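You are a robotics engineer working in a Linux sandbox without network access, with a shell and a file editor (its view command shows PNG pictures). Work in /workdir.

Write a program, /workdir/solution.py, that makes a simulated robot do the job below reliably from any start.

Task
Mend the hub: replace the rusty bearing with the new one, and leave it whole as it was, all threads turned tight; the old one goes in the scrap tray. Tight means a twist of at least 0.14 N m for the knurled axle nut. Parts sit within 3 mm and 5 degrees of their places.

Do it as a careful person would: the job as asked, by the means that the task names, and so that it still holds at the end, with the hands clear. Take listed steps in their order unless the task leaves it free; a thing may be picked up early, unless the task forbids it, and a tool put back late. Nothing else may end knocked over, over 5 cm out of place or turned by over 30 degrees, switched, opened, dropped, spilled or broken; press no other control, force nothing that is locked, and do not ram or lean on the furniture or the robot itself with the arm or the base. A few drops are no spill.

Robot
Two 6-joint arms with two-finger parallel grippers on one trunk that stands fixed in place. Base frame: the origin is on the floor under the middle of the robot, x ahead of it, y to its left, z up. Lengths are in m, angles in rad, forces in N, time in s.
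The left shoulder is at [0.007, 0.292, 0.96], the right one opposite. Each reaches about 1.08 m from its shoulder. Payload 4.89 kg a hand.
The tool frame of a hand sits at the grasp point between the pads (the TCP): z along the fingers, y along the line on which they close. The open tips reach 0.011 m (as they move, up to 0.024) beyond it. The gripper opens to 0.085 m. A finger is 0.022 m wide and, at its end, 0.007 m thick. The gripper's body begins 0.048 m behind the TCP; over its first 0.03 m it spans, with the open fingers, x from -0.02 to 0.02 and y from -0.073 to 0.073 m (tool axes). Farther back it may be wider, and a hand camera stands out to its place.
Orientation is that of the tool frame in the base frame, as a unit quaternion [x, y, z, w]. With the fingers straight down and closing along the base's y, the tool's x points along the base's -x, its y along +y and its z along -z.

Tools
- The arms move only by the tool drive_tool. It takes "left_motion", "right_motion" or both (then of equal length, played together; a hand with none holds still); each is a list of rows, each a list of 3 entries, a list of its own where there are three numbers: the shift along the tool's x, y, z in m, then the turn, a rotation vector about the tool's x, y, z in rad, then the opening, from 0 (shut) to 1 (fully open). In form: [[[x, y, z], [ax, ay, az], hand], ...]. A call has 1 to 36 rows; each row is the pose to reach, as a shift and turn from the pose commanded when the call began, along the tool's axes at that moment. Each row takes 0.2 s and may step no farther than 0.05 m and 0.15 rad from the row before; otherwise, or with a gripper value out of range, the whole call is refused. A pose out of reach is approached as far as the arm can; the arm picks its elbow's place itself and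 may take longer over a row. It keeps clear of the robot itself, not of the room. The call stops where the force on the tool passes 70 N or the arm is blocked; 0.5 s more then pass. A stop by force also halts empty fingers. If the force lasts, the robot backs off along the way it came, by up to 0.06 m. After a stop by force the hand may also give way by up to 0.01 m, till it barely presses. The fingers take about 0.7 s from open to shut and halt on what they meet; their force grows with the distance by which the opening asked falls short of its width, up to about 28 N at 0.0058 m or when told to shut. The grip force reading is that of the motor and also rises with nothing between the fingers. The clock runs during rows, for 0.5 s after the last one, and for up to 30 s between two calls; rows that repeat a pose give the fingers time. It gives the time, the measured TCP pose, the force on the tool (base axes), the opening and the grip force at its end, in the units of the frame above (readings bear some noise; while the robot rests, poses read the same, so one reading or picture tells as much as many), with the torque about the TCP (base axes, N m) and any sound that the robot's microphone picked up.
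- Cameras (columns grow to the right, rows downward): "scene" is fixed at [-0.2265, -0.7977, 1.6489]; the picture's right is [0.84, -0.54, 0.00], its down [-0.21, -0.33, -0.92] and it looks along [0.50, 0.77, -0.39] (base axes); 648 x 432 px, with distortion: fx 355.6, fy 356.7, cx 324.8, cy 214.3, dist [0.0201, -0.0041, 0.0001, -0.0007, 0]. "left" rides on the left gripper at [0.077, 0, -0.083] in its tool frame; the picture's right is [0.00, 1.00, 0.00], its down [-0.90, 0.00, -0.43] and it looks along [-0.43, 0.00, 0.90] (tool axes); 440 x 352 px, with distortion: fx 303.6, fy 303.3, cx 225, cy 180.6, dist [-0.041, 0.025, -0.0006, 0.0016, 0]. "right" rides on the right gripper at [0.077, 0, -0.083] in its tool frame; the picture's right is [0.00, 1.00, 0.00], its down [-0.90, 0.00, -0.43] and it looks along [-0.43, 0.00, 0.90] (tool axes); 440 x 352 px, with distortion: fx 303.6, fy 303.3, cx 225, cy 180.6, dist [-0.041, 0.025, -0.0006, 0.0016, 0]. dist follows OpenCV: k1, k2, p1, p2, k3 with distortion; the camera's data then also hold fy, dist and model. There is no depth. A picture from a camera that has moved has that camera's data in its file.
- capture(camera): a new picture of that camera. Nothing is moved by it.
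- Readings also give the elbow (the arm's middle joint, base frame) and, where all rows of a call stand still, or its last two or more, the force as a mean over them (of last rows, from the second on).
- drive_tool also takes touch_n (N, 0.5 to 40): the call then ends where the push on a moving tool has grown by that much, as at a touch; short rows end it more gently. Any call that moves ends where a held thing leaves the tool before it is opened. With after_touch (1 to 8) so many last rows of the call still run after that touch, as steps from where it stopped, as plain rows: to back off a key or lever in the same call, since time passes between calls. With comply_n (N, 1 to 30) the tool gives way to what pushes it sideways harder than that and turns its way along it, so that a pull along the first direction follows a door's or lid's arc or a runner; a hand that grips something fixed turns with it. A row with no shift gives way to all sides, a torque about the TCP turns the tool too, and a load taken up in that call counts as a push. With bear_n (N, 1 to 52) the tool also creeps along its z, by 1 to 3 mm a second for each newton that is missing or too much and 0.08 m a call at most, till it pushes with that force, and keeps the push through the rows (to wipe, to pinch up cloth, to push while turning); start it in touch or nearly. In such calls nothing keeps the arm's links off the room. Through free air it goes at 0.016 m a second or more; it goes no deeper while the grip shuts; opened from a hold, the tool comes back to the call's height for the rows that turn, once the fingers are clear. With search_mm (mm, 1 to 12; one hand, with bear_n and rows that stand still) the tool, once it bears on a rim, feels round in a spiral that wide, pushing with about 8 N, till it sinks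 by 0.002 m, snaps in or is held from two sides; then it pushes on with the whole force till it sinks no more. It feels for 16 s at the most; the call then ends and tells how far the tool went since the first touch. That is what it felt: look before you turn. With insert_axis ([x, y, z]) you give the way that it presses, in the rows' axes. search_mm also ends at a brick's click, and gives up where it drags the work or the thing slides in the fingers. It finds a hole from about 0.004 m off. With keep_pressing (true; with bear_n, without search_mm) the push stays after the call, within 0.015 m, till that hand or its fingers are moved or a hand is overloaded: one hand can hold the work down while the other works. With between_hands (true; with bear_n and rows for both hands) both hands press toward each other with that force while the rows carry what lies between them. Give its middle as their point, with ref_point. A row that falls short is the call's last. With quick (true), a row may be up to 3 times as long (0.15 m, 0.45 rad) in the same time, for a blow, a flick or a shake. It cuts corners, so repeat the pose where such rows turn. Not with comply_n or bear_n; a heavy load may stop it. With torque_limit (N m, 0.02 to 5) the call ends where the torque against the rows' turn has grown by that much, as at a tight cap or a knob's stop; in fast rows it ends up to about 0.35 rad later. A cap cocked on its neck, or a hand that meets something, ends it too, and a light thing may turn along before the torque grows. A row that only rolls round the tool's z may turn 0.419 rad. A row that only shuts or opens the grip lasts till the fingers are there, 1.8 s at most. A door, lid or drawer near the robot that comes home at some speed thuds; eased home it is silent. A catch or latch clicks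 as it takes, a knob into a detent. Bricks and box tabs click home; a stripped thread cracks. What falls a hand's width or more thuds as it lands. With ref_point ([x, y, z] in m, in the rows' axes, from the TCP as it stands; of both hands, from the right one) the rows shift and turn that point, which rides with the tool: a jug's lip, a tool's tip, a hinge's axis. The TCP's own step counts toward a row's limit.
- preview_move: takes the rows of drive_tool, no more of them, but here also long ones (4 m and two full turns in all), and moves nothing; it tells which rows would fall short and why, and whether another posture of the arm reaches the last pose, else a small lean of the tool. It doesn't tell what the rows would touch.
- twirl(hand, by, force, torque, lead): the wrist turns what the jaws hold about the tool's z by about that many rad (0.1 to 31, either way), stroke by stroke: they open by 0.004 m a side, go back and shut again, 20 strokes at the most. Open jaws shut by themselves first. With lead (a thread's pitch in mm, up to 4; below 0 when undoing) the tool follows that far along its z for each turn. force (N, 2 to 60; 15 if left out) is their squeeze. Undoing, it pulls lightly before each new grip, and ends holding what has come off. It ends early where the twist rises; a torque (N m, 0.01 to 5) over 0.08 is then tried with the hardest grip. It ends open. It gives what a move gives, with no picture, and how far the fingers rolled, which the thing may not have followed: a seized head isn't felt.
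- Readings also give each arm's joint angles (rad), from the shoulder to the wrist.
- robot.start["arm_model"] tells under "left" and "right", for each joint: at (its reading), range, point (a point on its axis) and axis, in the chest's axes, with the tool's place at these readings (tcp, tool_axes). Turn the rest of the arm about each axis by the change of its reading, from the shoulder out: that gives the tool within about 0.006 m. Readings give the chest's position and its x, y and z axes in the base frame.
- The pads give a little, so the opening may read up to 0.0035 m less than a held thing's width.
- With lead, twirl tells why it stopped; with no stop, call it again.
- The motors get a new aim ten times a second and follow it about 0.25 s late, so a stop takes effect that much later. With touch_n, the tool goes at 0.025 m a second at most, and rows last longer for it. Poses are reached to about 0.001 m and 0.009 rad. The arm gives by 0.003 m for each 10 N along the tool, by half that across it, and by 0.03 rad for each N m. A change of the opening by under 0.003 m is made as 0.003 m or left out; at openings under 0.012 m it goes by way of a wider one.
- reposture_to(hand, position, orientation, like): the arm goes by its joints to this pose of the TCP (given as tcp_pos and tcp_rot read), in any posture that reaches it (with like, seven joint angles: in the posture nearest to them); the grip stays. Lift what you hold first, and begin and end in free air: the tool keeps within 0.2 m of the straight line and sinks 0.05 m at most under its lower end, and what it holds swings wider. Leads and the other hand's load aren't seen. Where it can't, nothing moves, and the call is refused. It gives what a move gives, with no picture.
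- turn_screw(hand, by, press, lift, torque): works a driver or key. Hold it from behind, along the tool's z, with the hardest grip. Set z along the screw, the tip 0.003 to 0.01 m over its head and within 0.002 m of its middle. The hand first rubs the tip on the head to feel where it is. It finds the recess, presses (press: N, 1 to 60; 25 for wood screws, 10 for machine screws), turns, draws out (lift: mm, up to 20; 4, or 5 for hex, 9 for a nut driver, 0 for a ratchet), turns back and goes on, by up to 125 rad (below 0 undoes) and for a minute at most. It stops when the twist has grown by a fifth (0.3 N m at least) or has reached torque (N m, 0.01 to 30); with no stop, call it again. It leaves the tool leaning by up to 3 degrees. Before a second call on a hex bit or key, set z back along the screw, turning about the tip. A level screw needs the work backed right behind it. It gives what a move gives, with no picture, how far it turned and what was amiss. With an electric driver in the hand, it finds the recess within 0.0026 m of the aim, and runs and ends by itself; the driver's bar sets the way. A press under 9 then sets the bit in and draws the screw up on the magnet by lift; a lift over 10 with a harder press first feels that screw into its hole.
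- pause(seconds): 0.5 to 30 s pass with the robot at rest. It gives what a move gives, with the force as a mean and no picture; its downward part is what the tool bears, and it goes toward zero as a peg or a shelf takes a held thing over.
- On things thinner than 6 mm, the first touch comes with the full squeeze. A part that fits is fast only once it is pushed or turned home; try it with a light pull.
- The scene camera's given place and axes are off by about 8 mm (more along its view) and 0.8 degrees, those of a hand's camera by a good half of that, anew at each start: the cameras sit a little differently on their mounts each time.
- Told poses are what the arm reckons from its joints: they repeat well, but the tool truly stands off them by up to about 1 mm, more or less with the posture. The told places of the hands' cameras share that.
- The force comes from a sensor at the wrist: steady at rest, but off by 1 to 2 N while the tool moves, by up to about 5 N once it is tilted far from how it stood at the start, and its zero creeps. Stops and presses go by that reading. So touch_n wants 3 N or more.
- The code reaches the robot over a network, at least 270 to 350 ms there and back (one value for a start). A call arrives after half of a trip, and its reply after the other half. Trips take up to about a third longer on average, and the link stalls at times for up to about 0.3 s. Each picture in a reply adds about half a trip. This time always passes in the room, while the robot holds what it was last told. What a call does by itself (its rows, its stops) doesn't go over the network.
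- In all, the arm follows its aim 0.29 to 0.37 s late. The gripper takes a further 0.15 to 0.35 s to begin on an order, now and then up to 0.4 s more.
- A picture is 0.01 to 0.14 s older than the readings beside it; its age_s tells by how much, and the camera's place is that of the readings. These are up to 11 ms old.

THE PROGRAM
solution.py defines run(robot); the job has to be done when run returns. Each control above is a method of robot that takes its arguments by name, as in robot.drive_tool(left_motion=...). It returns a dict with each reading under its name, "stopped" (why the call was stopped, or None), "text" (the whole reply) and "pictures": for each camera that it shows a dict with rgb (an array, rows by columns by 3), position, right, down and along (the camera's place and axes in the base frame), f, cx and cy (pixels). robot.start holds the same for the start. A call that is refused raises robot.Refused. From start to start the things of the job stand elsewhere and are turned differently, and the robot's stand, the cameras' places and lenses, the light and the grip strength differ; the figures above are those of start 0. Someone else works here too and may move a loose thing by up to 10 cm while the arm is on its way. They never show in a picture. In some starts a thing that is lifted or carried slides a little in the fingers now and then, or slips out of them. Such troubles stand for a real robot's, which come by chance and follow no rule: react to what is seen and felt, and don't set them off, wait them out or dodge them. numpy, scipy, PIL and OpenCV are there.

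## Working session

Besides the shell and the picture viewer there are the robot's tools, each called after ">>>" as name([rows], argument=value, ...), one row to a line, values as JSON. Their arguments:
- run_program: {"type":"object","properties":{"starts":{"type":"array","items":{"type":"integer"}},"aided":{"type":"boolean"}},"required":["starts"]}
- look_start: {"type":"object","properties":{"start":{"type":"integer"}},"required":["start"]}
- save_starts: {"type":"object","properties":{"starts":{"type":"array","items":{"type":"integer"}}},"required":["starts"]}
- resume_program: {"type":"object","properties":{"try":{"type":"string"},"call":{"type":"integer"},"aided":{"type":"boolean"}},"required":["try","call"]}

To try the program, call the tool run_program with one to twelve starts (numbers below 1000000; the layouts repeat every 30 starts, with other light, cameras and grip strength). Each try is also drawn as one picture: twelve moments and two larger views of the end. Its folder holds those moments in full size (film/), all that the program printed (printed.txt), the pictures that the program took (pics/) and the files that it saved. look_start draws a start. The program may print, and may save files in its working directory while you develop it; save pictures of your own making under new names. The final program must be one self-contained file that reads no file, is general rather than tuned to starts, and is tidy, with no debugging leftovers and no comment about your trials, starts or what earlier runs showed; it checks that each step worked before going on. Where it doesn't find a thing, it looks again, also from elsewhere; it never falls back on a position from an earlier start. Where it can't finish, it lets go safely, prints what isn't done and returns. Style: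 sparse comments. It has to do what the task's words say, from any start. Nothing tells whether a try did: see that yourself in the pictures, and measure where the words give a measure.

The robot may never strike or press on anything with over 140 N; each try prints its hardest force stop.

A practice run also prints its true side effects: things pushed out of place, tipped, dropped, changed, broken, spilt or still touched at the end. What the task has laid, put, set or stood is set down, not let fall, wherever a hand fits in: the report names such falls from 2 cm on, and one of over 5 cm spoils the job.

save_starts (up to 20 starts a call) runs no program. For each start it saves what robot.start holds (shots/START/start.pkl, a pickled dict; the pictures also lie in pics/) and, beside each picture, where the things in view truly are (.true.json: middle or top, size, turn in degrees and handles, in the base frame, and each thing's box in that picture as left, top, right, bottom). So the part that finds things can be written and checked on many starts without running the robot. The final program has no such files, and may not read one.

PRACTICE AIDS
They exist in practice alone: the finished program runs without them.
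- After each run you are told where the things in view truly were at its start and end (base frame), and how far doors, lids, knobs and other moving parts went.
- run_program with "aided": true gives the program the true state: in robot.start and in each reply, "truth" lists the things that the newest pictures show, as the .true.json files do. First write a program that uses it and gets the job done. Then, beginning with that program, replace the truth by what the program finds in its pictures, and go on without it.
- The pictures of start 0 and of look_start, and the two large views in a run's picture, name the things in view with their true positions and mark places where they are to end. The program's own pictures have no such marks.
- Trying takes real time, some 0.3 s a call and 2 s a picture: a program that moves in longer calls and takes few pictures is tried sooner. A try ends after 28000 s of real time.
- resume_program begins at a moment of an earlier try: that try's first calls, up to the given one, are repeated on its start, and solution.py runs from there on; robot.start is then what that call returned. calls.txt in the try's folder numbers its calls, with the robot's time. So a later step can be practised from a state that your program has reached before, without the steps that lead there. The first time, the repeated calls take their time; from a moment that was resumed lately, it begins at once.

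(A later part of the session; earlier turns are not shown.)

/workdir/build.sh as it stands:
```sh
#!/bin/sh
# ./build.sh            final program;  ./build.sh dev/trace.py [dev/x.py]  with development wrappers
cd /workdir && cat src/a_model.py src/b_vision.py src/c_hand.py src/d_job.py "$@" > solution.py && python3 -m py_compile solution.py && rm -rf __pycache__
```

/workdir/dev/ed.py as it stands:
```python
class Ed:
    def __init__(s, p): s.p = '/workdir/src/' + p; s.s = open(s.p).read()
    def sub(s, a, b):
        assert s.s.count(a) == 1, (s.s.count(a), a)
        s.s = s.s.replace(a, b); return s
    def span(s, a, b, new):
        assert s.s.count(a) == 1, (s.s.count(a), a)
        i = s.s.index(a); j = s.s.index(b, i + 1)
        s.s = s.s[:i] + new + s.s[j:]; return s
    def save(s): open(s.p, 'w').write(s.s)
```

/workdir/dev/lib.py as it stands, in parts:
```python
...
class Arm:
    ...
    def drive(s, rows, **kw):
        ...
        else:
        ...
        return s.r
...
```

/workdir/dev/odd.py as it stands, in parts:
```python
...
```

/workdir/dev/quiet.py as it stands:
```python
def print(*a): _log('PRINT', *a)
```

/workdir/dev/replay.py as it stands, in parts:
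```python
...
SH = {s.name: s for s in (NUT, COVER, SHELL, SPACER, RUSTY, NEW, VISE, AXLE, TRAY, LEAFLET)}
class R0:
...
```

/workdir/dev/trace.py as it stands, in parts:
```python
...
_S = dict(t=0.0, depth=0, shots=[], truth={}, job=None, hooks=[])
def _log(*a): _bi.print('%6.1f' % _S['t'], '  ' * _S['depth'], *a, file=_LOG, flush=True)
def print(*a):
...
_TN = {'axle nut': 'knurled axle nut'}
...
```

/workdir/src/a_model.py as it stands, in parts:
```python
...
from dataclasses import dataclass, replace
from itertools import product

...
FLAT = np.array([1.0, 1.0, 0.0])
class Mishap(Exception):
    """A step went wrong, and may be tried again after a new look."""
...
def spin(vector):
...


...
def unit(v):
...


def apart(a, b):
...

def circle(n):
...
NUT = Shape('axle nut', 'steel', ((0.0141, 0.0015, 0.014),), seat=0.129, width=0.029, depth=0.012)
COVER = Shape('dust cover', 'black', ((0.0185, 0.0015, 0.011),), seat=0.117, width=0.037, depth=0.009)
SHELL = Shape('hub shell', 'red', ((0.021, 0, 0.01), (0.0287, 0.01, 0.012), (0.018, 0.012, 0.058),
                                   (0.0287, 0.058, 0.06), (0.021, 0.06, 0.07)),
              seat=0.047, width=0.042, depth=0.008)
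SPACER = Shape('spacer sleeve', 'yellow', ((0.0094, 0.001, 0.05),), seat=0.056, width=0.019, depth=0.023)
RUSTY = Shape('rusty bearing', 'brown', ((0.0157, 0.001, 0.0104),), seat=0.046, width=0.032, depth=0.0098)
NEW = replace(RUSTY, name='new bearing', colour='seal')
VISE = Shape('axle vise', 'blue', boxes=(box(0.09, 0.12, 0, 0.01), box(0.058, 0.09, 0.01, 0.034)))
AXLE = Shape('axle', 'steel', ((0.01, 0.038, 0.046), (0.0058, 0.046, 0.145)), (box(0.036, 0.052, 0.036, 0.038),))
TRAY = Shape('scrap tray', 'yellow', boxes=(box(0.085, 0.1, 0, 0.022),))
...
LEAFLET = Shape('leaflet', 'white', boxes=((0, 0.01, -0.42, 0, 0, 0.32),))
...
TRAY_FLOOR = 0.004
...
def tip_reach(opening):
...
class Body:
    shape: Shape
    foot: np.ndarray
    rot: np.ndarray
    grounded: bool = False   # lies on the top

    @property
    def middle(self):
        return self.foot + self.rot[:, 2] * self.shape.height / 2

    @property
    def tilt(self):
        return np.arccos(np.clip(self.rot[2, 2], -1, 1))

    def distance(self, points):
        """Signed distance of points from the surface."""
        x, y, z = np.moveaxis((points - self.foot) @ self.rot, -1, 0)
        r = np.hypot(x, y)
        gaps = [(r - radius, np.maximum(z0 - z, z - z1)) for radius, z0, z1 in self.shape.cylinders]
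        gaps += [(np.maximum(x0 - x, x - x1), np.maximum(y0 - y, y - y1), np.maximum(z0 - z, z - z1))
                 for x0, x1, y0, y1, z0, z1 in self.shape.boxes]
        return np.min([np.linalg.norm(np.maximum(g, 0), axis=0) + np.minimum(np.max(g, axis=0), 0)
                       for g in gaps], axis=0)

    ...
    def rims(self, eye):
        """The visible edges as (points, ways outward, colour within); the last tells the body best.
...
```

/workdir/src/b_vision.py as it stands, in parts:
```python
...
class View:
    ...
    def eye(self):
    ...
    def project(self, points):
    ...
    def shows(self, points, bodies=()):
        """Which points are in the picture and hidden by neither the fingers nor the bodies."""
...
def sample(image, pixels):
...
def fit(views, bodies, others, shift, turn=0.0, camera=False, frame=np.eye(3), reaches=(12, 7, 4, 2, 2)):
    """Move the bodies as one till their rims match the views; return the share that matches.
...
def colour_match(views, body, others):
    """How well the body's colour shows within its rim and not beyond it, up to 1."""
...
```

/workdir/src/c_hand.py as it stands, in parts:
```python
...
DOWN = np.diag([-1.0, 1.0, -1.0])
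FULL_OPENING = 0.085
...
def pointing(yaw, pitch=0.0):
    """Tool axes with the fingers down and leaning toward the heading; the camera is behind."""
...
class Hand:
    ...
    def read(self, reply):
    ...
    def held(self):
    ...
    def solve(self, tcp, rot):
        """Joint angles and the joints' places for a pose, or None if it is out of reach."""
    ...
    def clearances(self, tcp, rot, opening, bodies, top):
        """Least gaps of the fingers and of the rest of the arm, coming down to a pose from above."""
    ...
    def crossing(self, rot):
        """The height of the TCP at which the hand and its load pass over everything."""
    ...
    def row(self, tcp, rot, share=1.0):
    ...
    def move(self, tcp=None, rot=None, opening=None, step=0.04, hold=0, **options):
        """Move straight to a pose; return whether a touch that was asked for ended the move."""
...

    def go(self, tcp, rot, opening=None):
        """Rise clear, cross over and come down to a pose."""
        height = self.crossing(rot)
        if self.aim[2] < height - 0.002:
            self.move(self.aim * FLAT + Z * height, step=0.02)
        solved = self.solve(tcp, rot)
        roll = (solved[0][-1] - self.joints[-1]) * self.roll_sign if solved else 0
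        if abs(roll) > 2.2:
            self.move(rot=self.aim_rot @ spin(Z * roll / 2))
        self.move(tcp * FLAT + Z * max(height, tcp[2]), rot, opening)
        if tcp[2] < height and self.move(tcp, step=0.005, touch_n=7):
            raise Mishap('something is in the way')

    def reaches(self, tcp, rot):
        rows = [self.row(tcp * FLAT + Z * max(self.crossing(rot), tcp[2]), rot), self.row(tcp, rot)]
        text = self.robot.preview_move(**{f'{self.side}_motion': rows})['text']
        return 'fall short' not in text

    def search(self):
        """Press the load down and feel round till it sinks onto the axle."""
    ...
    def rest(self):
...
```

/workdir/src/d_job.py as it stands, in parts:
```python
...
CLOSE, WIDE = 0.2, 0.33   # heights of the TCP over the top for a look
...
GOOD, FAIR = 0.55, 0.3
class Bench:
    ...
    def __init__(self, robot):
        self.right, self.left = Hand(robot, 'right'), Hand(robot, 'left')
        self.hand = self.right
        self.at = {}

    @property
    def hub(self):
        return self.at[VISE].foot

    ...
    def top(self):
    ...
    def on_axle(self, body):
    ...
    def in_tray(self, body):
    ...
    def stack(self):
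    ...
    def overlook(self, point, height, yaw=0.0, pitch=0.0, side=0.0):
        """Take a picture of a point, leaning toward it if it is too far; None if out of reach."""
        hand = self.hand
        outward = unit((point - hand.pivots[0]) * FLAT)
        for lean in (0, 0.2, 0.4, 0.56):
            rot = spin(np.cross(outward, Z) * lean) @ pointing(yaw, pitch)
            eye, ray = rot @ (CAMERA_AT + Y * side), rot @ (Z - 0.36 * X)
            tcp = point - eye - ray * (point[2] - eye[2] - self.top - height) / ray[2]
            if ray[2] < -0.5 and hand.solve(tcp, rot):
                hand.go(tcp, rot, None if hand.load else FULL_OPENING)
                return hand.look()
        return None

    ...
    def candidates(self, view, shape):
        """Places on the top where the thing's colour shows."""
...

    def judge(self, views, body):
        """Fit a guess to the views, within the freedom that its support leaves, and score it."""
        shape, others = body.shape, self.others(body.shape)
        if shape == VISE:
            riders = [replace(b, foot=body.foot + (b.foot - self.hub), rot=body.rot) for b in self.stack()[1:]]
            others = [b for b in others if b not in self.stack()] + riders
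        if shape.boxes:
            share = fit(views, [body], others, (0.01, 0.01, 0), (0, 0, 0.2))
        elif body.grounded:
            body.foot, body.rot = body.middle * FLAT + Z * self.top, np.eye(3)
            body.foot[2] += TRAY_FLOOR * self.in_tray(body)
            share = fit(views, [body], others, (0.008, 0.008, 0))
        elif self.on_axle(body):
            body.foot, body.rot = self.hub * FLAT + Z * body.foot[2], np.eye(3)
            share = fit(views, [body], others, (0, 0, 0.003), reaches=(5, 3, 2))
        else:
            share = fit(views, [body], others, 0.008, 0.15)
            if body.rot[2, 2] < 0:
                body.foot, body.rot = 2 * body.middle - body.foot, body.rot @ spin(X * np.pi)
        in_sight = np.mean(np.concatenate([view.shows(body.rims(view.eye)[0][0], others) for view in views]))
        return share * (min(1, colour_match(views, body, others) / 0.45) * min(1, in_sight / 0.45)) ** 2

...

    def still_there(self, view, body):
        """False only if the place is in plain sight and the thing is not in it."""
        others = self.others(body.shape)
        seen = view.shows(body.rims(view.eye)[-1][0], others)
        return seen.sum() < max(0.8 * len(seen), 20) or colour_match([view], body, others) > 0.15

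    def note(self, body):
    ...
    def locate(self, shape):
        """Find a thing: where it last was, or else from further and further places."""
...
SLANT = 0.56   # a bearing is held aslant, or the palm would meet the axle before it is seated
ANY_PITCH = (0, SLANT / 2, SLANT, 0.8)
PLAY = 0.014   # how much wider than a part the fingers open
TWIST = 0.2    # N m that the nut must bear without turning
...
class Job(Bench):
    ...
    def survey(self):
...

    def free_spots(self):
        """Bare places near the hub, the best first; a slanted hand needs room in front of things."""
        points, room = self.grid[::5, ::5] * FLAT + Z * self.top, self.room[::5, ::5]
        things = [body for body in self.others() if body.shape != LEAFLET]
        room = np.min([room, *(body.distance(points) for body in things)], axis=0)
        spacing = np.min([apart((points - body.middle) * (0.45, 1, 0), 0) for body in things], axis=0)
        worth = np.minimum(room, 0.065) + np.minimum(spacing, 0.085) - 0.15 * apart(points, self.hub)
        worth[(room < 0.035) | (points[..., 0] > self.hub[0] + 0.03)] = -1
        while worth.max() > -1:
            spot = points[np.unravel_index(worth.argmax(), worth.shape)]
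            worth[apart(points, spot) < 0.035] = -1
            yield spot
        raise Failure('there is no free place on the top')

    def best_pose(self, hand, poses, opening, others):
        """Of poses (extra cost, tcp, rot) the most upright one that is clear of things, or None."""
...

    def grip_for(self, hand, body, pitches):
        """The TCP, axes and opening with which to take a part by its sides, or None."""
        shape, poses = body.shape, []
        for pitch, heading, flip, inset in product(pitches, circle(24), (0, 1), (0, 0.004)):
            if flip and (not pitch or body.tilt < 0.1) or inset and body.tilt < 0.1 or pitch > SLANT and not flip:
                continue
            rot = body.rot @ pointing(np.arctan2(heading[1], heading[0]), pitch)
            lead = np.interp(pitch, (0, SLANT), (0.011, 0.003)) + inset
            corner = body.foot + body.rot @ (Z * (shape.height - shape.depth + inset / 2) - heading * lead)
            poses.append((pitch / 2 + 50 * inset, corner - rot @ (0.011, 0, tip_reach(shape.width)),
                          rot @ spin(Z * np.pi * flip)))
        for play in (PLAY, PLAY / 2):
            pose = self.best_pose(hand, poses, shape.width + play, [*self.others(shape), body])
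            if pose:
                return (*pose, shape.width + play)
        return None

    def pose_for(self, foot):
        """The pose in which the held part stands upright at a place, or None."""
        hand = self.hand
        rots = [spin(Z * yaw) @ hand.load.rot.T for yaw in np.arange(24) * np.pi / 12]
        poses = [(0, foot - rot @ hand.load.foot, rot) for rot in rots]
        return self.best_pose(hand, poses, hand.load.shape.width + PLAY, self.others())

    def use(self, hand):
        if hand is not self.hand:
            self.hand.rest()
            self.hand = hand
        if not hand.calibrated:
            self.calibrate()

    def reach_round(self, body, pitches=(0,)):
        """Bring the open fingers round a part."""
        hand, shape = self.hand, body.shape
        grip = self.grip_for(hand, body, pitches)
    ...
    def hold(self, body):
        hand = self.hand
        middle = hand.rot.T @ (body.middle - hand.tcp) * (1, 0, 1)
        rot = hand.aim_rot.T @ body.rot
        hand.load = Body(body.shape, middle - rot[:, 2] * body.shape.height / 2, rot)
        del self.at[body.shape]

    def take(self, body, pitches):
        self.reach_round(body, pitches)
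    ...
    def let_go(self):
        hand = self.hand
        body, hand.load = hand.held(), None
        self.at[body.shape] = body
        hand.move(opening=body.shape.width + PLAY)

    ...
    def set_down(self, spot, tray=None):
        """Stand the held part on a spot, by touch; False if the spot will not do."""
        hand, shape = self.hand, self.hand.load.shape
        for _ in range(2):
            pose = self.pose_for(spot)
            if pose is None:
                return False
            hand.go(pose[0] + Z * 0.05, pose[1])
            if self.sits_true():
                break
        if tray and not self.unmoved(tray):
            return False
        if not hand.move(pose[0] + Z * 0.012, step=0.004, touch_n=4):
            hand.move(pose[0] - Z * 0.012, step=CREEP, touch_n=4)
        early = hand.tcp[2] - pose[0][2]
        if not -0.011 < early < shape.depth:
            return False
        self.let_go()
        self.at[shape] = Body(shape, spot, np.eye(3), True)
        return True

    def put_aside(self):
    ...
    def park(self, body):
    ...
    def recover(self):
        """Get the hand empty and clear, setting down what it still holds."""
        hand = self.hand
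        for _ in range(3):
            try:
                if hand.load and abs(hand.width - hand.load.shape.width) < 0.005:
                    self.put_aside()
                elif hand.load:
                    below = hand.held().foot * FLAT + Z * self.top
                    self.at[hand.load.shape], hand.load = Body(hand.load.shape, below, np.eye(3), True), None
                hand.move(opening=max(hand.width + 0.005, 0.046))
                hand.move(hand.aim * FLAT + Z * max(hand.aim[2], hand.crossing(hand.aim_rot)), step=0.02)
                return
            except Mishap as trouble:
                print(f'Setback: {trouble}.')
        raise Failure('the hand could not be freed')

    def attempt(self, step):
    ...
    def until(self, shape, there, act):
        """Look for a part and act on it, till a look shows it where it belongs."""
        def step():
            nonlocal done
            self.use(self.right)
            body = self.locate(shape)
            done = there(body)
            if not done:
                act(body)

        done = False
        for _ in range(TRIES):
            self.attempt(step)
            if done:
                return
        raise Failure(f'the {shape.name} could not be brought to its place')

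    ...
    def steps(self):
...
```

```bash
cd /workdir && python3 - <<'E'
import sys; sys.path.insert(0,'dev')
from ed import Ed
e=Ed('a_model.py')
e.sub('''    def distance(self, points):
        """Signed''','''    def turned_over(self):
        return Body(self.shape, 2 * self.middle - self.foot, self.rot @ spin(X * np.pi))

    def gap(self, others):
        """Distance of a round part from the nearest of other bodies, below 0 where they overlap."""
        rings = [circle(24) * r + Z * z for r, z0, z1 in self.shape.cylinders for z in np.linspace(z0, z1, 5)]
        return min(other.distance(np.vstack(rings) @ self.rot.T + self.foot).min() for other in others)

    def distance(self, points):
        """Signed''')
e.sub("grounded: bool = False   # lies on the top","grounded: bool = False   # stands upright on the top")
e.save()

e=Ed('c_hand.py')
e.span('''    def go(self, tcp, rot, opening=None):''','''    def reaches(''','''    def go(self, tcp, rot, opening=None):
        """Rise clear, cross over and come down to a pose; gently with a load."""
        height, step = self.crossing(rot), 0.007 if self.load else 0.04
        over = tcp * FLAT + Z * max(height, tcp[2])
        if self.aim[2] < height - 0.002:
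            self.move(self.aim * FLAT + Z * height, step=min(step, 0.02))
        solved = self.solve(tcp, rot)
        roll = (solved[0][-1] - self.joints[-1]) * self.roll_sign if solved else 0
        if abs(roll) > 2.2:
            self.move((self.aim + over) / 2, self.aim_rot @ spin(Z * roll / 2), step=step)
        self.move(over, rot, opening, step)
        if tcp[2] < height and self.move(tcp, step=0.005, touch_n=7):
            raise Mishap('something is in the way')

''')
e.save()

e=Ed('d_job.py')
e.sub('''        self.at = {}

    @property
    def hub''','''        self.at = {}
        self.wary = False   # something went wrong, so the next part is looked at from all round

    @property
    def hub''')
e.sub('''            if ray[2] < -0.5 and hand.solve(tcp, rot):''','''            if ray[2] < -0.5 and min(hand.clearances(tcp, rot, FULL_OPENING, self.others(), self.top)) > 0.01:''')
e.span('''    def judge(self, views, body):''','''    def still_there(''','''    def resting(self, shape, point, rot):
        """The thing standing or lying on the top, with its middle over a point."""
        upright = rot[2, 2] > 0.5
        middle = point * FLAT + Z * (self.top + (shape.height / 2 if upright else shape.radius))
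        body = Body(shape, middle - rot[:, 2] * shape.height / 2, rot, upright)
        body.foot[2] += TRAY_FLOOR * (shape != TRAY and self.in_tray(body))
        return body

    def judge(self, views, body):
        """Fit a guess to the views, within the freedom that its support leaves, and score it."""
        shape, others, doubt = body.shape, self.others(body.shape), 0
        if shape == VISE:
            riders = [replace(b, foot=body.foot + (b.foot - self.hub), rot=body.rot) for b in self.stack()[1:]]
            others = [b for b in others if b not in self.stack()] + riders
        if shape.boxes:
            share = fit(views, [body], others, (0.01, 0.01, 0), (0, 0, 0.2))
        elif self.on_axle(body):
            body.foot, body.rot = self.hub * FLAT + Z * body.foot[2], np.eye(3)
            share = fit(views, [body], others, (0, 0, 0.003), reaches=(5, 3, 2))
        elif body.grounded or abs(body.rot[2, 2]) < 1e-6:
            share = fit(views, [body], others, (0.008, 0.008, 0), (0, 0, 0 if body.grounded else 0.2))
            doubt = 0.25 * (body.gap(others) < -0.002)
        else:
            share = fit(views, [body], others, 0.008, 0.15)
            doubt = 0.1 + 0.4 * (body.gap(others) > 0.005)   # it needs something to lean on
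        in_sight = np.mean(np.concatenate([view.shows(body.rims(view.eye)[0][0], others) for view in views]))
        return share * (min(1, colour_match(views, body, others) / 0.45) * min(1, in_sight / 0.45)) ** 2 - doubt

    def recognise(self, views, shape, askew=False):
        """The thing as the views show it, or None: where expected, else standing elsewhere, or also askew."""
        expected = [replace(self.at[shape])] if shape in self.at else []
        if shape.seat and views[0].shows(self.hub + Z * shape.seat):
            rises = np.arange(0, 0.017, 0.002) if shape == NUT else (0,)
            expected += [Body(shape, self.hub + Z * (shape.seat + rise), np.eye(3)) for rise in rises]
        seen = [(view, point) for view in views for point in self.candidates(view, shape)]
        standing = [self.resting(shape, point, spin(Z * yaw))
                    for (_, point), yaw in product(seen, (0, 0.8, 1.6, 2.4) if shape.boxes else (0,))]
        best, found = FAIR, None
        for guesses in (expected, standing, self.odd_guesses(seen, shape) if askew else ()):
            for guess in guesses:
                score = self.judge(views, guess)
                if score > best:
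                    best, found = score, guess
            if best > (0.9 if shape.boxes else GOOD) and not askew:
                break
        return way_up(views, found) if askew and found and not self.on_axle(found) else found

    def odd_guesses(self, seen, shape):
        """The part on its side or leaning, wherever two views' rays to its colour meet."""
        middles = []
        for (first, a), (second, b) in combinations(seen, 2):
            rays = np.stack([a - first.eye, second.eye - b], -1)
            along = np.linalg.lstsq(rays, second.eye - first.eye, rcond=None)[0]
            middle = first.eye + rays[:, 0] * along[0]
            meet = np.linalg.norm(middle - second.eye + rays[:, 1] * along[1]) < 0.008
            if meet and -0.01 < middle[2] - self.top < 0.1 and all(np.linalg.norm(middle - m) > 0.01 for m in middles):
                middles.append(middle)
        for middle in middles[:4]:
            for turn in circle(12)[:6] * np.pi / 2:
                yield self.resting(shape, middle, spin(turn))
            for turn in (np.zeros(3), *circle(6) * 0.55, *circle(8) * 1.1):
                yield Body(shape, middle - spin(turn)[:, 2] * shape.height / 2, spin(turn))

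    def inspect(self, shape, point, yaw=0.0):
        """Look closely for the thing near a point, and from all round unless it is as it was left."""
        was = self.at.get(shape)
        for sides in ((), (-1.3, 0, 1.3)):
            at_hub = apart(point, self.hub) < 0.06
            stands = [(yaw, 0, 0.035), (yaw, 0.45 * at_hub, -0.035), *((side, 0.45, 0) for side in sides)]
            views = list(filter(None, [self.overlook(point, CLOSE, *stand) for stand in stands]))
            if len(views) < 2:
                return None
            if at_hub and shape != VISE:
                self.note(self.recognise(views, VISE) or self.locate(VISE))
            body = self.recognise(views, shape, askew=bool(sides and shape.seat))
            places = [body.middle] if body else [p for view in views for p in self.candidates(view, shape)]
            if not places or sides and not body:
                return None
            if body and shape.boxes and apart(body.middle, point) < 0.03 or body and self.on_axle(body):
                break
            if body and was and was.grounded and apart(body.foot, was.foot) < 0.005 and not self.wary:
                break
            point = min(places, key=lambda place: apart(place, point))
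        self.note(body)
        for other in list(self.at.values()):
            if other.grounded and other.shape not in (shape, VISE) and not self.still_there(views[0], other):
                self.note(self.recognise(views, other.shape) or other)
        return body

''')
e.sub('''        worth = np.minimum(room, 0.065) + np.minimum(spacing, 0.085) - 0.15 * apart(points, self.hub)
''','''        inland = np.minimum(points - self.bounds[0], self.bounds[1] - points)[..., :2].min(-1)
        worth = (np.minimum(room, 0.065) + np.minimum(spacing, 0.085) + 0.25 * np.minimum(inland, 0.18)
                 - 0.15 * apart(points, self.hub))
''')
e.span('''    def grip_for(self, hand, body, pitches):''','''    def use(self, hand):''','''    def grip_for(self, hand, body, pitches):
        """The TCP, axes and opening with which to take a part by its sides, or None."""
        shape, poses = body.shape, []
        for end in (body, body.turned_over()):
            level = end.tilt < 0.1
            for pitch, heading, flip, inset in product(pitches, circle(24), (0, 1), (0, 0.004)):
                if flip and (level or not pitch) or inset and level or SLANT < pitch < ACROSS and not (flip or level):
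                    continue
                if shape == SHELL and end is not body and pitch < SLANT:
                    continue
                rot = end.rot @ pointing(np.arctan2(heading[1], heading[0]), pitch)
                lead = np.interp(pitch, (0, SLANT, 0.8, ACROSS), (0.011, 0.003, 0.003, -0.008)) + inset
                corner = end.foot + end.rot @ (Z * (shape.height - shape.depth + inset / 2) - heading * lead)
                detour = pitch == ACROSS or shape == SHELL and end is not body
                poses.append((pitch / 2 + 50 * inset + 2 * detour, corner - rot @ (0.011, 0, tip_reach(shape.width)),
                              rot @ spin(Z * np.pi * flip)))
        for play in (PLAY, PLAY / 2):
            pose = self.best_pose(hand, poses, shape.width + play, [*self.others(shape), body])
            if pose:
                return (*pose, shape.width + play)
        return None

    def pose_for(self, place):
        """The pose in which the held part stands at a place, or None; if it can't be stood, it lies there."""
        hand, yaws = self.hand, np.arange(24) * np.pi / 12
        load, axis = hand.load, hand.load.rot[:, 2]
        if axis[2] < -0.5:
            poses = [(0, place - rot @ load.foot, rot) for rot in (spin(Z * yaw) @ load.rot.T for yaw in yaws)]
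        else:
            poses = [(3 * max(0, rot[0] @ axis), place + Z * load.shape.radius - rot @ load.middle, rot)
                     for rot in (pointing(yaw, np.arctan(-axis[2] / (axis[0] + 1e-9))) for yaw in yaws)]
        return self.best_pose(hand, poses, load.shape.width + PLAY, self.others())

''')
e.sub('''        hand.load = Body(body.shape, middle - rot[:, 2] * body.shape.height / 2, rot)
        del''','''        hand.load = Body(body.shape, middle - rot[:, 2] * body.shape.height / 2, rot)
        if rot[2, 2] > 0 and body.shape != SHELL:
            hand.load = hand.load.turned_over()
        del''')
e.sub('''        self.at[shape] = Body(shape, spot, np.eye(3), True)
        return True''','''        if self.at[shape].tilt < 0.5:
            self.at[shape] = Body(shape, spot, np.eye(3), True)
        return True''')
e.sub('''ANY_PITCH = (0, SLANT / 2, SLANT, 0.8)
''','''ACROSS = np.pi / 2
ANY_PITCH = (0, SLANT / 2, SLANT, 0.8, ACROSS)
''')
e.sub('''                    below = hand.held().foot * FLAT + Z * self.top
                    self.at[hand.load.shape], hand.load = Body(hand.load.shape, below, np.eye(3), True), None
''','''                    body, hand.load = hand.held(), None
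                    self.at[body.shape] = self.resting(body.shape, body.middle, np.eye(3))
''')
e.sub('''            self.attempt(step)
            if done:''','''            self.wary = not self.attempt(step)
            if done:''')
e.save()

e=Ed('b_vision.py')
e.s+='''

def way_up(views, body):
    """The part with its upper end as its top. The shell's top is its flat face; its foot is hollow."""
    ends = body, body.turned_over()
    if body.shape != SHELL:
        return min(ends, key=lambda end: end.tilt)
    view, end = max(product(views, ends), key=lambda pair: unit(pair[0].eye - body.middle) @ pair[1].rot[:, 2])
    face = np.array([circle(24) * radius + Z * SHELL.height for radius in (0.011, 0.014, 0.017)])
    red = sample(view.rgb, view.project(face @ end.rot.T + end.foot))[..., 0]
    return end if red.std() < 0.13 * red.mean() else ends[end is body]
'''
e.save()
Ed('a_model.py').sub('from itertools import product','from itertools import combinations, product').save()
E
./build.sh && python3 - <<'E'
exec(open('/workdir/dev/odd.py').read())
def rough(v,end):
    face = np.array([circle(24) * radius + Z * SHELL.height for radius in (0.011, 0.014, 0.017)])
    red = sample(v.rgb, v.project(face @ end.rot.T + end.foot))[..., 0]
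    return red.std()/red.mean()
out=[]
for run in sorted(glob.glob('/workdir/runs/01[89]_*')+glob.glob('/workdir/runs/020*')):
    try: S=load(run)
    except Exception as e: print(run,e); continue
    if not S: continue
    lines=open(run+'/log.txt').read().split('\n'); r=[]
    for n,l in enumerate(lines):
        m=re.search(r'= inspect <hub shell \[(.*?)\] tilt 0.00 G',l)
        if m:
            idx=[int(k[1]) for x in lines[n-12:n] for k in [re.search(r'capture (\d+)',x)] if k][-2:]
            b=Body(SHELL,np.array(m[1].split(),float),np.eye(3))
            r+=[rough(view(S[i]),b) for i in idx]
    print(run[-12:],np.round(r,2))
E
```

```text
/018_start32 []
/019_start45 []
/020_start61 [0.04 0.06 0.03 0.05]
/020_start63 [0.06 0.05 0.06 0.06 0.65 0.68 0.58 0.63]
/020_start65 [0.05 0.03 0.04 0.04]
/020_start70 [0.08 0.04 0.08 0.05]
/020_start76 [0.05 0.03 0.05 0.03 0.06 0.03 0.05 0.03]
/020_start81 [0.05 0.03]
```

```bash
cd /workdir && sed -i 's/red.std() < 0.13 \* red.mean()/red.std() < 0.17 * red.mean()/' src/b_vision.py && cat > dev/off2.py <<'E'
exec(open('/workdir/dev/odd.py').read())
def job_state(f):
    st=pickle.load(open(f,'rb'))
    class R: start={**R0.start,**st['model']}
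    j=Job(R()); j.at={SH[n]: Body(SH[n], f.copy(), r.copy(), g) for n, f, r, g in st['at']}
    j.grid,j.room,j.bounds=st['grid'],st['room'],st['bounds']
    for h in (j.right,j.left):
        h.clear_z=st['hands'][h.side]['clear_z']; h.reaches=lambda *a: True
    return j
E
python3 - <<'E'
exec(open('/workdir/dev/off2.py').read())
for run in sorted(glob.glob('/workdir/runs/01[89]_*')+glob.glob('/workdir/runs/020*')):
    fs=sorted(glob.glob(run+'/state_*.pkl'),key=lambda f:int(f.split('_')[-1][:-4]))
    if not fs: continue
    j=job_state(fs[0]); out=[]
    for s in (NUT,COVER,SHELL,SPACER):
        del j.at[s]; p=next(j.free_spots()); j.at[s]=Body(s,p,np.eye(3),True); out.append(np.round((p-j.hub)[:2],2))
    g=j.grip_for(j.right,j.at[NEW],(SLANT,))
    print(run[-11:],np.round(j.hub[:2],2),'new',np.round((j.at[NEW].foot-j.hub)[:2],2),*out,'grip',g and np.round(g[1][:,2],2), np.round(j.bounds[0]-j.hub,2)[:2],np.round(j.bounds[1]-j.hub,2)[:2])
j=job_state('/workdir/runs/020_start76/state_%s'%sorted([f.split('_')[-1] for f in glob.glob('/workdir/runs/020_start76/state_*')],key=lambda x:int(x[:-4]))[0])
for s in (NUT,COVER,SHELL,SPACER,RUSTY,NEW): j.at.pop(s)
def ax(a): a=unit(np.array(a,float)); return spin(unit(np.cross(Z,a))*np.arccos(a[2]))
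for shape,mid,a in [(RUSTY,(0.02,-0.0704,0.012),(0.05,-0.51,0.86)),(NEW,(-0.0557,0,0.012),(-0.5,0,0.86)),(NEW,(0.0557,0,0.012),(0.5,0,0.86)),(NEW,(0.0,0.0704,0.012),(0,0.5,0.86)),(RUSTY,(0.0225,-0.0666,0.013),(0,-0.6,0.8)),
   (NEW,(-0.0175,0.0664,0.016),(0,1,0)),(NEW,(0.051,0,0.016),(1,0,0)),(NEW,(0.061,0,0.016),(0,1,0)),(SPACER,(0.061,0.0344,0.016),(-0.93,-0.15,0.33)),(SPACER,(0.056,0.0,0.0095),(0,1,0)),(SPACER,(0.0,0.071,0.0095),(1,0,0)),
   (SHELL,(0.075,0,0.029),(0,1,0)),(SHELL,(0,0.1,0.029),(1,0,0)),(SHELL,(0,0.1,0.029),(-1,0,0)),(SHELL,(0,0.1,0.029),(0,-1,0)),(SHELL,(0,0.13,0.029),(0,1,0)),(SHELL,(0,0.13,0.035),(0,0.0001,-1)),(NUT,(-0.054,0,0.0135),(-0.5,0,0.86)),(COVER,(0,0.073,0.012),(0,0.45,0.89))]:
    r=ax(a); b=Body(shape,j.hub+mid-r[:,2]*shape.height/2,r); t=time.process_time()
    g=j.grip_for(j.right,b,ANY_PITCH); txt=''
    if g:
        h=j.right; h.tcp=h.aim=g[0]; h.rot=h.aim_rot=g[1]; j.at[shape]=b; j.hold(b)
        for k,p in enumerate(j.free_spots()):
            q=j.pose_for(p)
            if q: break
        txt='axis in tool %s -> spot %d %s z %s axis %s'%(np.round(h.load.rot[:,2],2),k,np.round((p-j.hub)[:2],2),np.round(q[1][:,2],2),np.round(q[1]@h.load.rot[:,2],2)); h.load=None
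    print(shape.name,mid,a,'gap %.4f'%b.gap(j.others(shape)),g and np.round(g[1][:,2],2),txt,'cpu %.1f'%(time.process_time()-t))
E
```

```text
019_start32 [ 0.74 -0.21] new [-0.06 -0.11] [0.01 0.14] [-0.12  0.07] [-0.1   0.21] [-0.12 -0.04] grip [ 0.51 -0.14 -0.85] [-0.23 -0.31] [0.38 0.32]
019_start38 [ 0.64 -0.11] new [0.1  0.11] [-0.06  0.15] [-0.09 -0.12] [-0.12  0.07] [-0.12 -0.04] grip [ 0.38 -0.38 -0.85] [-0.23 -0.31] [0.38 0.32]
019_start45 [ 0.64 -0.11] new [-0.01  0.17] [-0.09 -0.12] [-0.11  0.09] [-0.12 -0.05] [-0.12 -0.2 ] grip [ 0.53  0.   -0.85] [-0.23 -0.31] [0.38 0.32]
019_start49 [ 0.64 -0.11] new [-0.08  0.04] [0.   0.14] [-0.09 -0.12] [-0.1   0.21] [-0.13 -0.04] grip [ 0.46  0.27 -0.85] [-0.21 -0.31] [0.38 0.32]
019_start54 [ 0.69 -0.21] new [-0.13  0.07] [0.   0.14] [-0.09 -0.12] [-0.11  0.21] [-0.12 -0.04] grip [ 0.53  0.   -0.85] [-0.23 -0.31] [0.38 0.32]
019_start59 [ 0.64 -0.11] new [-0.09  0.06] [0.   0.14] [-0.09 -0.12] [-0.11  0.21] [-0.12 -0.04] grip [ 0.51 -0.14 -0.85] [-0.23 -0.31] [0.38 0.32]
020_start61 [ 0.59 -0.11] new [-0.01  0.14] [-0.09 -0.12] [-0.12  0.07] [-0.11  0.21] [-0.12 -0.05] grip [ 0.53  0.   -0.85] [-0.23 -0.31] [0.38 0.32]
020_start63 [ 0.74 -0.16] new [-0.12 -0.01] [0.   0.14] [-0.09 -0.12] [-0.11  0.08] [-0.11  0.21] grip [ 0.46  0.27 -0.85] [-0.23 -0.31] [0.38 0.32]
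020_start65 [ 0.69 -0.11] new [-0.    0.11] [-0.09 -0.12] [-0.05  0.19] [-0.12  0.05] [-0.12 -0.05] grip [ 0.51 -0.14 -0.85] [-0.23 -0.31] [0.38 0.32]
020_start70 [ 0.59 -0.21] new [-0.01  0.1 ] [-0.09 -0.12] [0.02 0.19] [-0.12  0.05] [-0.12 -0.05] grip [ 0.27 -0.46 -0.85] [-0.21 -0.31] [0.38 0.32]
020_start76 [ 0.54 -0.16] new [0.05 0.16] [-0.09 -0.12] [-0.11  0.09] [-0.12  0.2 ] [-0.12 -0.05] grip [ 0.51  0.14 -0.85] [-0.23 -0.31] [0.38 0.32]
020_start81 [ 0.74 -0.11] new [0.03 0.13] [-0.09 -0.12] [-0.12  0.07] [-0.09  0.2 ] [-0.12 -0.05] grip [ 0.51  0.14 -0.85] [-0.21 -0.31] [0.38 0.32]
rusty bearing (0.02, -0.0704, 0.012) (0.05, -0.51, 0.86) gap 0.0021 [-0.12  0.26 -0.96] axis in tool [ 0.28  0.   -0.96] -> spot 0 [-0.04  0.14] z [-0.28  0.   -0.96] axis [-0. -0.  1.] cpu 0.2
new bearing (-0.0557, 0, 0.012) (-0.5, 0, 0.86) gap 0.0029 [ 0.24  0.   -0.97] axis in tool [ 0.28  0.   -0.96] -> spot 0 [-0.04  0.14] z [-0.28  0.   -0.96] axis [0. 0. 1.] cpu 0.1
new bearing (0.0557, 0, 0.012) (0.5, 0, 0.86) gap 0.0029 [-0.28  0.14 -0.95] axis in tool [-0.28 -0.   -0.96] -> spot 0 [-0.04  0.14] z [ 0.28 -0.   -0.96] axis [-0. -0.  1.] cpu 0.2
new bearing (0.0, 0.0704, 0.012) (0, 0.5, 0.86) gap 0.0027 [-0.07 -0.25 -0.97] axis in tool [ 0.28  0.   -0.96] -> spot 0 [-0.04  0.14] z [-0.28  0.   -0.96] axis [0. 0. 1.] cpu 0.2
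rusty bearing (0.0225, -0.0666, 0.013) (0, -0.6, 0.8) gap 0.0022 [-0.14  0.1  -0.99] axis in tool [ 0.53  0.   -0.85] -> spot 0 [-0.04  0.14] z [-0.53  0.   -0.85] axis [-0. -0.  1.] cpu 0.2
new bearing (-0.0175, 0.0664, 0.016) (0, 1, 0) gap 0.0021 [ 0.   -0.85 -0.53] axis in tool [-0.53 -0.   -0.85] -> spot 0 [-0.04  0.14] z [ 0.53 -0.   -0.85] axis [0. 0. 1.] cpu 0.3
new bearing (0.051, 0, 0.016) (1, 0, 0) gap 0.0018 [-0.    0.5  -0.87] axis in tool [-1.  0. -0.] -> spot 0 [-0.04  0.14] z [ 0.  0. -1.] axis [0. 1. 0.] cpu 0.6
new bearing (0.061, 0, 0.016) (0, 1, 0) gap 0.0021 [-0.5  -0.   -0.87] axis in tool [-1. -0. -0.] -> spot 0 [-0.04  0.14] z [ 0.  0. -1.] axis [0. 1. 0.] cpu 0.6
spacer sleeve (0.061, 0.0344, 0.016) (-0.93, -0.15, 0.33) gap 0.0017 [-0.31 -0.15 -0.94] axis in tool [-1.  0. -0.] -> spot 0 [-0.04  0.14] z [ 0.  0. -1.] axis [0. 1. 0.] cpu 0.6
spacer sleeve (0.056, 0.0, 0.0095) (0, 1, 0) gap 0.0015 None  cpu 1.2
spacer sleeve (0.0, 0.071, 0.0095) (1, 0, 0) gap 0.0015 None  cpu 1.2
hub shell (0.075, 0, 0.029) (0, 1, 0) gap 0.0069 [ 0.   -0.7  -0.72] axis in tool [ 0.72  0.   -0.7 ] -> spot 0 [-0.04  0.14] z [-0.72  0.   -0.7 ] axis [ 0. -0.  1.] cpu 0.2
hub shell (0, 0.1, 0.029) (1, 0, 0) gap 0.0158 [ 0.  0. -1.] axis in tool [-1.  0. -0.] -> spot 0 [-0.04  0.14] z [ 0.  0. -1.] axis [0. 1. 0.] cpu 0.2
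hub shell (0, 0.1, 0.029) (-1, 0, 0) gap 0.0158 [ 0.7   0.   -0.72] axis in tool [ 0.72  0.   -0.7 ] -> spot 0 [-0.04  0.14] z [-0.72  0.   -0.7 ] axis [ 0. -0.  1.] cpu 0.1
hub shell (0, 0.1, 0.029) (0, -1, 0) gap 0.0050 [ 0. -0. -1.] axis in tool [1. 0. 0.] -> spot 0 [-0.04  0.14] z [ 0.  0. -1.] axis [-1.  0. -0.] cpu 0.3
hub shell (0, 0.13, 0.029) (0, 1, 0) gap 0.0350 [ 0.   -0.7  -0.72] axis in tool [ 0.72  0.   -0.7 ] -> spot 0 [-0.04  0.14] z [-0.72  0.   -0.7 ] axis [ 0. -0.  1.] cpu 0.1
hub shell (0, 0.13, 0.035) (0, 0.0001, -1) gap 0.0413 [ 0.53  0.   -0.85] axis in tool [0.53 0.   0.85] -> spot 0 [-0.04  0.14] z [-0.   -0.85 -0.53] axis [-0. -1. -0.] cpu 0.2
axle nut (-0.054, 0, 0.0135) (-0.5, 0, 0.86) gap 0.0023 [ 0.24  0.   -0.97] axis in tool [ 0.28  0.   -0.96] -> spot 0 [-0.04  0.14] z [-0.28  0.   -0.96] axis [0. 0. 1.] cpu 0.1
dust cover (0, 0.073, 0.012) (0, 0.45, 0.89) gap 0.0039 [ 0.14 -0.22 -0.97] axis in tool [-0.28  0.   -0.96] -> spot 0 [-0.04  0.14] z [ 0.28 -0.   -0.96] axis [0. 0. 1.] cpu 0.2
```

```bash
cd /workdir && python3 - <<'E'
import sys; sys.path.insert(0,'dev')
from ed import Ed
e=Ed('d_job.py')
e.span('''    def free_spots(self):''','''        while worth.max() > -1:''','''    def free_spots(self):
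        """Bare places near the hub and away from the edges, the best first."""
        points, room = self.grid[::5, ::5] * FLAT + Z * self.top, self.room[::5, ::5]
        things = [body for body in self.others() if body.shape != LEAFLET]
        room = np.min([room, *(body.distance(points) for body in things)], axis=0)
        spacing = np.min([apart((points - body.middle) * (0.5 if body.shape == NEW else 1, 1, 0), 0)
                          for body in things], axis=0)   # the slanted hand needs room in front of the bearing
        inland = np.minimum(points - self.bounds[0], self.bounds[1] - points)[..., :2].min(-1)
        worth = (np.minimum(room, 0.05) + np.minimum(spacing, 0.075) + 0.3 * np.minimum(inland, 0.2)
                 - 0.12 * apart(points, self.hub))
        worth[(room < 0.035) | (points[..., 0] > self.hub[0] + 0.05)] = -1
''')
e.save()
E
python3 - <<'E'
exec(open('/workdir/dev/off2.py').read())
for run in sorted(glob.glob('/workdir/runs/01[89]_*')+glob.glob('/workdir/runs/020*')):
    fs=sorted(glob.glob(run+'/state_*.pkl'),key=lambda f:int(f.split('_')[-1][:-4]))
    if not fs: continue
    j=job_state(fs[0]); out=[]
    for s in (NUT,COVER,SHELL,SPACER):
        del j.at[s]; p=next(j.free_spots()); j.at[s]=Body(s,p,np.eye(3),True); out.append(np.round((p-j.hub)[:2],2))
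    del j.at[RUSTY]
    g=j.grip_for(j.right,j.at[NEW],(SLANT,))
    print(run[-11:],np.round(j.hub[:2],2),'new',np.round((j.at[NEW].foot-j.hub)[:2],2),*out,'grip',g and np.round(g[1][:,2],2),[ (lambda g: g and round(np.degrees(np.arctan2(-g[1][0,1],g[1][1,1]))))(j.grip_for(j.right,j.at[s],(0,))) for s in (NUT,COVER,SHELL,SPACER)], (lambda g: g and np.round(g[1][:,2],2))(j.grip_for(j.right,Body(RUSTY,j.hub+Z*RUSTY.seat,np.eye(3)),(SLANT,))))
E
```

```text
019_start32 [ 0.74 -0.21] new [-0.06 -0.11] [0.04 0.12] [-0.04  0.13] [-0.1   0.07] [-0.1  -0.01] grip [ 0.53  0.   -0.85] [0, 15, 0, 60] [ 0.53  0.   -0.85]
019_start38 [ 0.64 -0.11] new [0.1  0.11] [-0.04  0.13] [-0.06 -0.12] [-0.1   0.07] [-0.1  -0.02] grip [ 0.38 -0.38 -0.85] [15, 0, 0, 45] [ 0.53  0.   -0.85]
019_start45 [ 0.64 -0.11] new [-0.01  0.17] [-0.07 -0.12] [-0.08  0.1 ] [0.04 0.11] [-0.1 -0. ] grip [ 0.53  0.   -0.85] [0, 0, 0, 0] [ 0.53  0.   -0.85]
019_start49 [ 0.64 -0.11] new [-0.08  0.04] [0.   0.12] [-0.07 -0.12] [-0.06  0.17] [0.04 0.18] grip [ 0.53  0.   -0.85] [0, 0, 0, 0] [ 0.53  0.   -0.85]
019_start54 [ 0.69 -0.21] new [-0.13  0.07] [0.02 0.12] [-0.06 -0.12] [-0.05  0.14] [-0.1  0. ] grip [ 0.53  0.   -0.85] [0, 0, 0, 0] [ 0.53  0.   -0.85]
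019_start59 [ 0.64 -0.11] new [-0.09  0.06] [0.   0.12] [-0.07 -0.12] [-0.07  0.15] [-0.1  -0.02] grip [ 0.27  0.46 -0.85] [0, 0, 0, 0] [ 0.53  0.   -0.85]
020_start61 [ 0.59 -0.11] new [-0.01  0.14] [-0.06 -0.12] [-0.1  0. ] [-0.1   0.08] [-0.11 -0.07] grip [ 0.14 -0.51 -0.85] [0, 60, 0, 0] [ 0.53  0.   -0.85]
020_start63 [ 0.74 -0.16] new [-0.12 -0.01] [0.   0.12] [-0.07 -0.12] [-0.08  0.11] [-0.05  0.18] grip [ 0.53  0.   -0.85] [0, 0, 0, 45] [ 0.53  0.   -0.85]
020_start65 [ 0.69 -0.11] new [-0.    0.11] [-0.06 -0.12] [-0.1  -0.05] [-0.1   0.03] [-0.08  0.17] grip [ 0.14 -0.51 -0.85] [0, 60, 0, 0] [ 0.53  0.   -0.85]
020_start70 [ 0.59 -0.21] new [-0.01  0.1 ] [-0.07 -0.12] [0.05 0.17] [-0.03  0.18] [-0.1  0. ] grip [-0.51  0.14 -0.85] [0, 0, 0, 0] [ 0.53  0.   -0.85]
020_start76 [ 0.54 -0.16] new [0.05 0.16] [-0.06 -0.13] [-0.07  0.11] [-0.1  -0.02] [-0.01  0.11] grip [ 0.14 -0.51 -0.85] [0, 0, 0, 0] [ 0.53  0.   -0.85]
020_start81 [ 0.74 -0.11] new [0.03 0.13] [-0.06 -0.12] [-0.1   0.07] [-0.1  -0.01] [-0.08  0.19] grip [ 0.53  0.   -0.85] [0, 60, 0, 0] [ 0.53  0.   -0.85]
```

```bash
cd /workdir && python3 - <<'E'
import sys; sys.path.insert(0,'dev')
from ed import Ed
old=open('src_bak_019/d_job.py').read()
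i=old.index('    def free_spots(self):'); k=old.index('        while worth.max() > -1:')
Ed('d_job.py').span('    def free_spots(self):','        while worth.max() > -1:',old[i:k]).save()
E
cat > dev/drops.py <<'E'
def _experiment(robot):
    job = Job(robot); hand = job.right
    rng = np.random.default_rng(int(robot.start['right_tcp_pos'][0] * 1e4 + robot.start['pictures']['right']['f'] * 100))
    job.survey(); steps = job.steps(); out = open('drops.txt', 'w'); lost = []
    def true(shape):
        tr = _S['full'].get(_TN.get(shape.name, shape.name))
        return 'true(t%+.0f) %s tilt %s' % (tr[0] - _S['t'], np.round(np.array(tr[1]['centre']) - job.hub, 3), tr[1].get('tilt')) if tr else 'no truth'
    def trials(shapes, count):
        shapes = list(shapes)
        for k in range(count):
            if not shapes or _S['t'] > 2600: return
            shape = shapes[k % len(shapes)]
            try:
                job.until(shape, lambda b: b.grounded, job.park)
                if not job.attempt(lambda: job.take(job.at[shape], (SLANT,) if shape in (NEW, RUSTY) else (0,))): continue
                mode = rng.choice(['high', 'tip']) if shape == SHELL else rng.choice(['high', 'edge', 'edge'])
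                spot = job.at[TRAY].foot if shape == RUSTY else next(job.free_spots())
                way = unit((spot - job.hub) * FLAT)
                if mode == 'high': at = job.hub + way * rng.uniform(0.03, 0.11) + Z * (AXLE.height + 0.012)
                elif mode == 'tip': at = spot + Z * 0.03
                else:
                    u, e = rng.uniform(-1, 1), rng.uniform(0.0, 0.012)
                    at = job.hub + [(-0.045 - e, 0.06 * u, 0), (0.045 * u, 0.06 + e, 0), (0.045 * u, -0.06 - e, 0), (0.045 + e, 0.06 * u, 0)][rng.choice([0, 0, 1, 1, 2, 2, 3])] + Z * rng.uniform(0.04, 0.06)
                pose = job.pose_for(at)
                if pose is None: job.put_aside(); continue
                if mode == 'tip':
                    hand.go(pose[0] + Z * 0.03, pose[1]); r = spin(Z * rng.uniform(-1.4, 1.4)) @ spin(Y * rng.choice([-0.6, 0.6])) @ DOWN
                    pose = at + Z * 0.02 - r @ hand.load.middle, r
                if not job.attempt(lambda: hand.go(*pose)): continue
            except Failure as e:
                _bi.print('SKIP', shape.name, e, file=out, flush=True); shapes.remove(shape); job.recover(); continue
            v = 0.035 * (mode == 'high'); hand.opening = shape.width + 0.008; hand.load = None
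            hand.drive([hand.row(hand.aim + way * v * 0.2 * i, hand.aim_rot) for i in range(1, 5)]); t0 = _S['t']
            job.at[shape] = job.resting(shape, at, np.eye(3)); job.wary = True
            _log('DROP', shape.name, 0.035, 0.1)
            robot.pause(seconds=2); job.recover()
            res = ''
            try:
                b = job.locate(shape); job.wary = False
                res = 'found %s tilt %.0f G%d | %s' % (np.round(b.middle - job.hub, 3), np.degrees(b.tilt), b.grounded, true(shape))
                if not b.grounded or apart(b.middle, job.hub) > 0.2 or job.in_tray(b):
                    job.wary = not job.attempt(lambda: job.park(b)); job.until(shape, lambda b: b.grounded, job.park); res += ' | restood in %.0f s %s' % (_S['t'] - t0, true(shape))
            except Failure as e:
                res += ' FAIL %s | %s' % (e, true(shape)); shapes.remove(shape); lost.append(shape); job.recover()
                if 'not found' in str(e): job.at.pop(shape, None)
            _bi.print('%5.0f %-14s %s d %.3f' % (t0, shape.name, mode, apart(at, job.hub)), res, file=out, flush=True)
    for s in steps[:2]: job.until(*s[1:])
    trials((NUT, COVER), 6)
    for s in steps[2:4]: job.until(*s[1:])
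    job.until(RUSTY, lambda b: b.grounded, job.park)
    trials((NEW, RUSTY, SPACER, SHELL), 12)
    if not lost:
        try: job.do = None; [job.until(*s[1:]) for s in job.steps()[:5]]; [job.until(*s[1:]) for s in steps[5:]]; _bi.print('DONE', file=out, flush=True)
        except Failure as e: _bi.print('JOB FAIL', e, file=out, flush=True)
    job.hand.rest()
E
./build.sh dev/trace.py dev/drops.py dev/quiet.py
```

```text
(no output)
```

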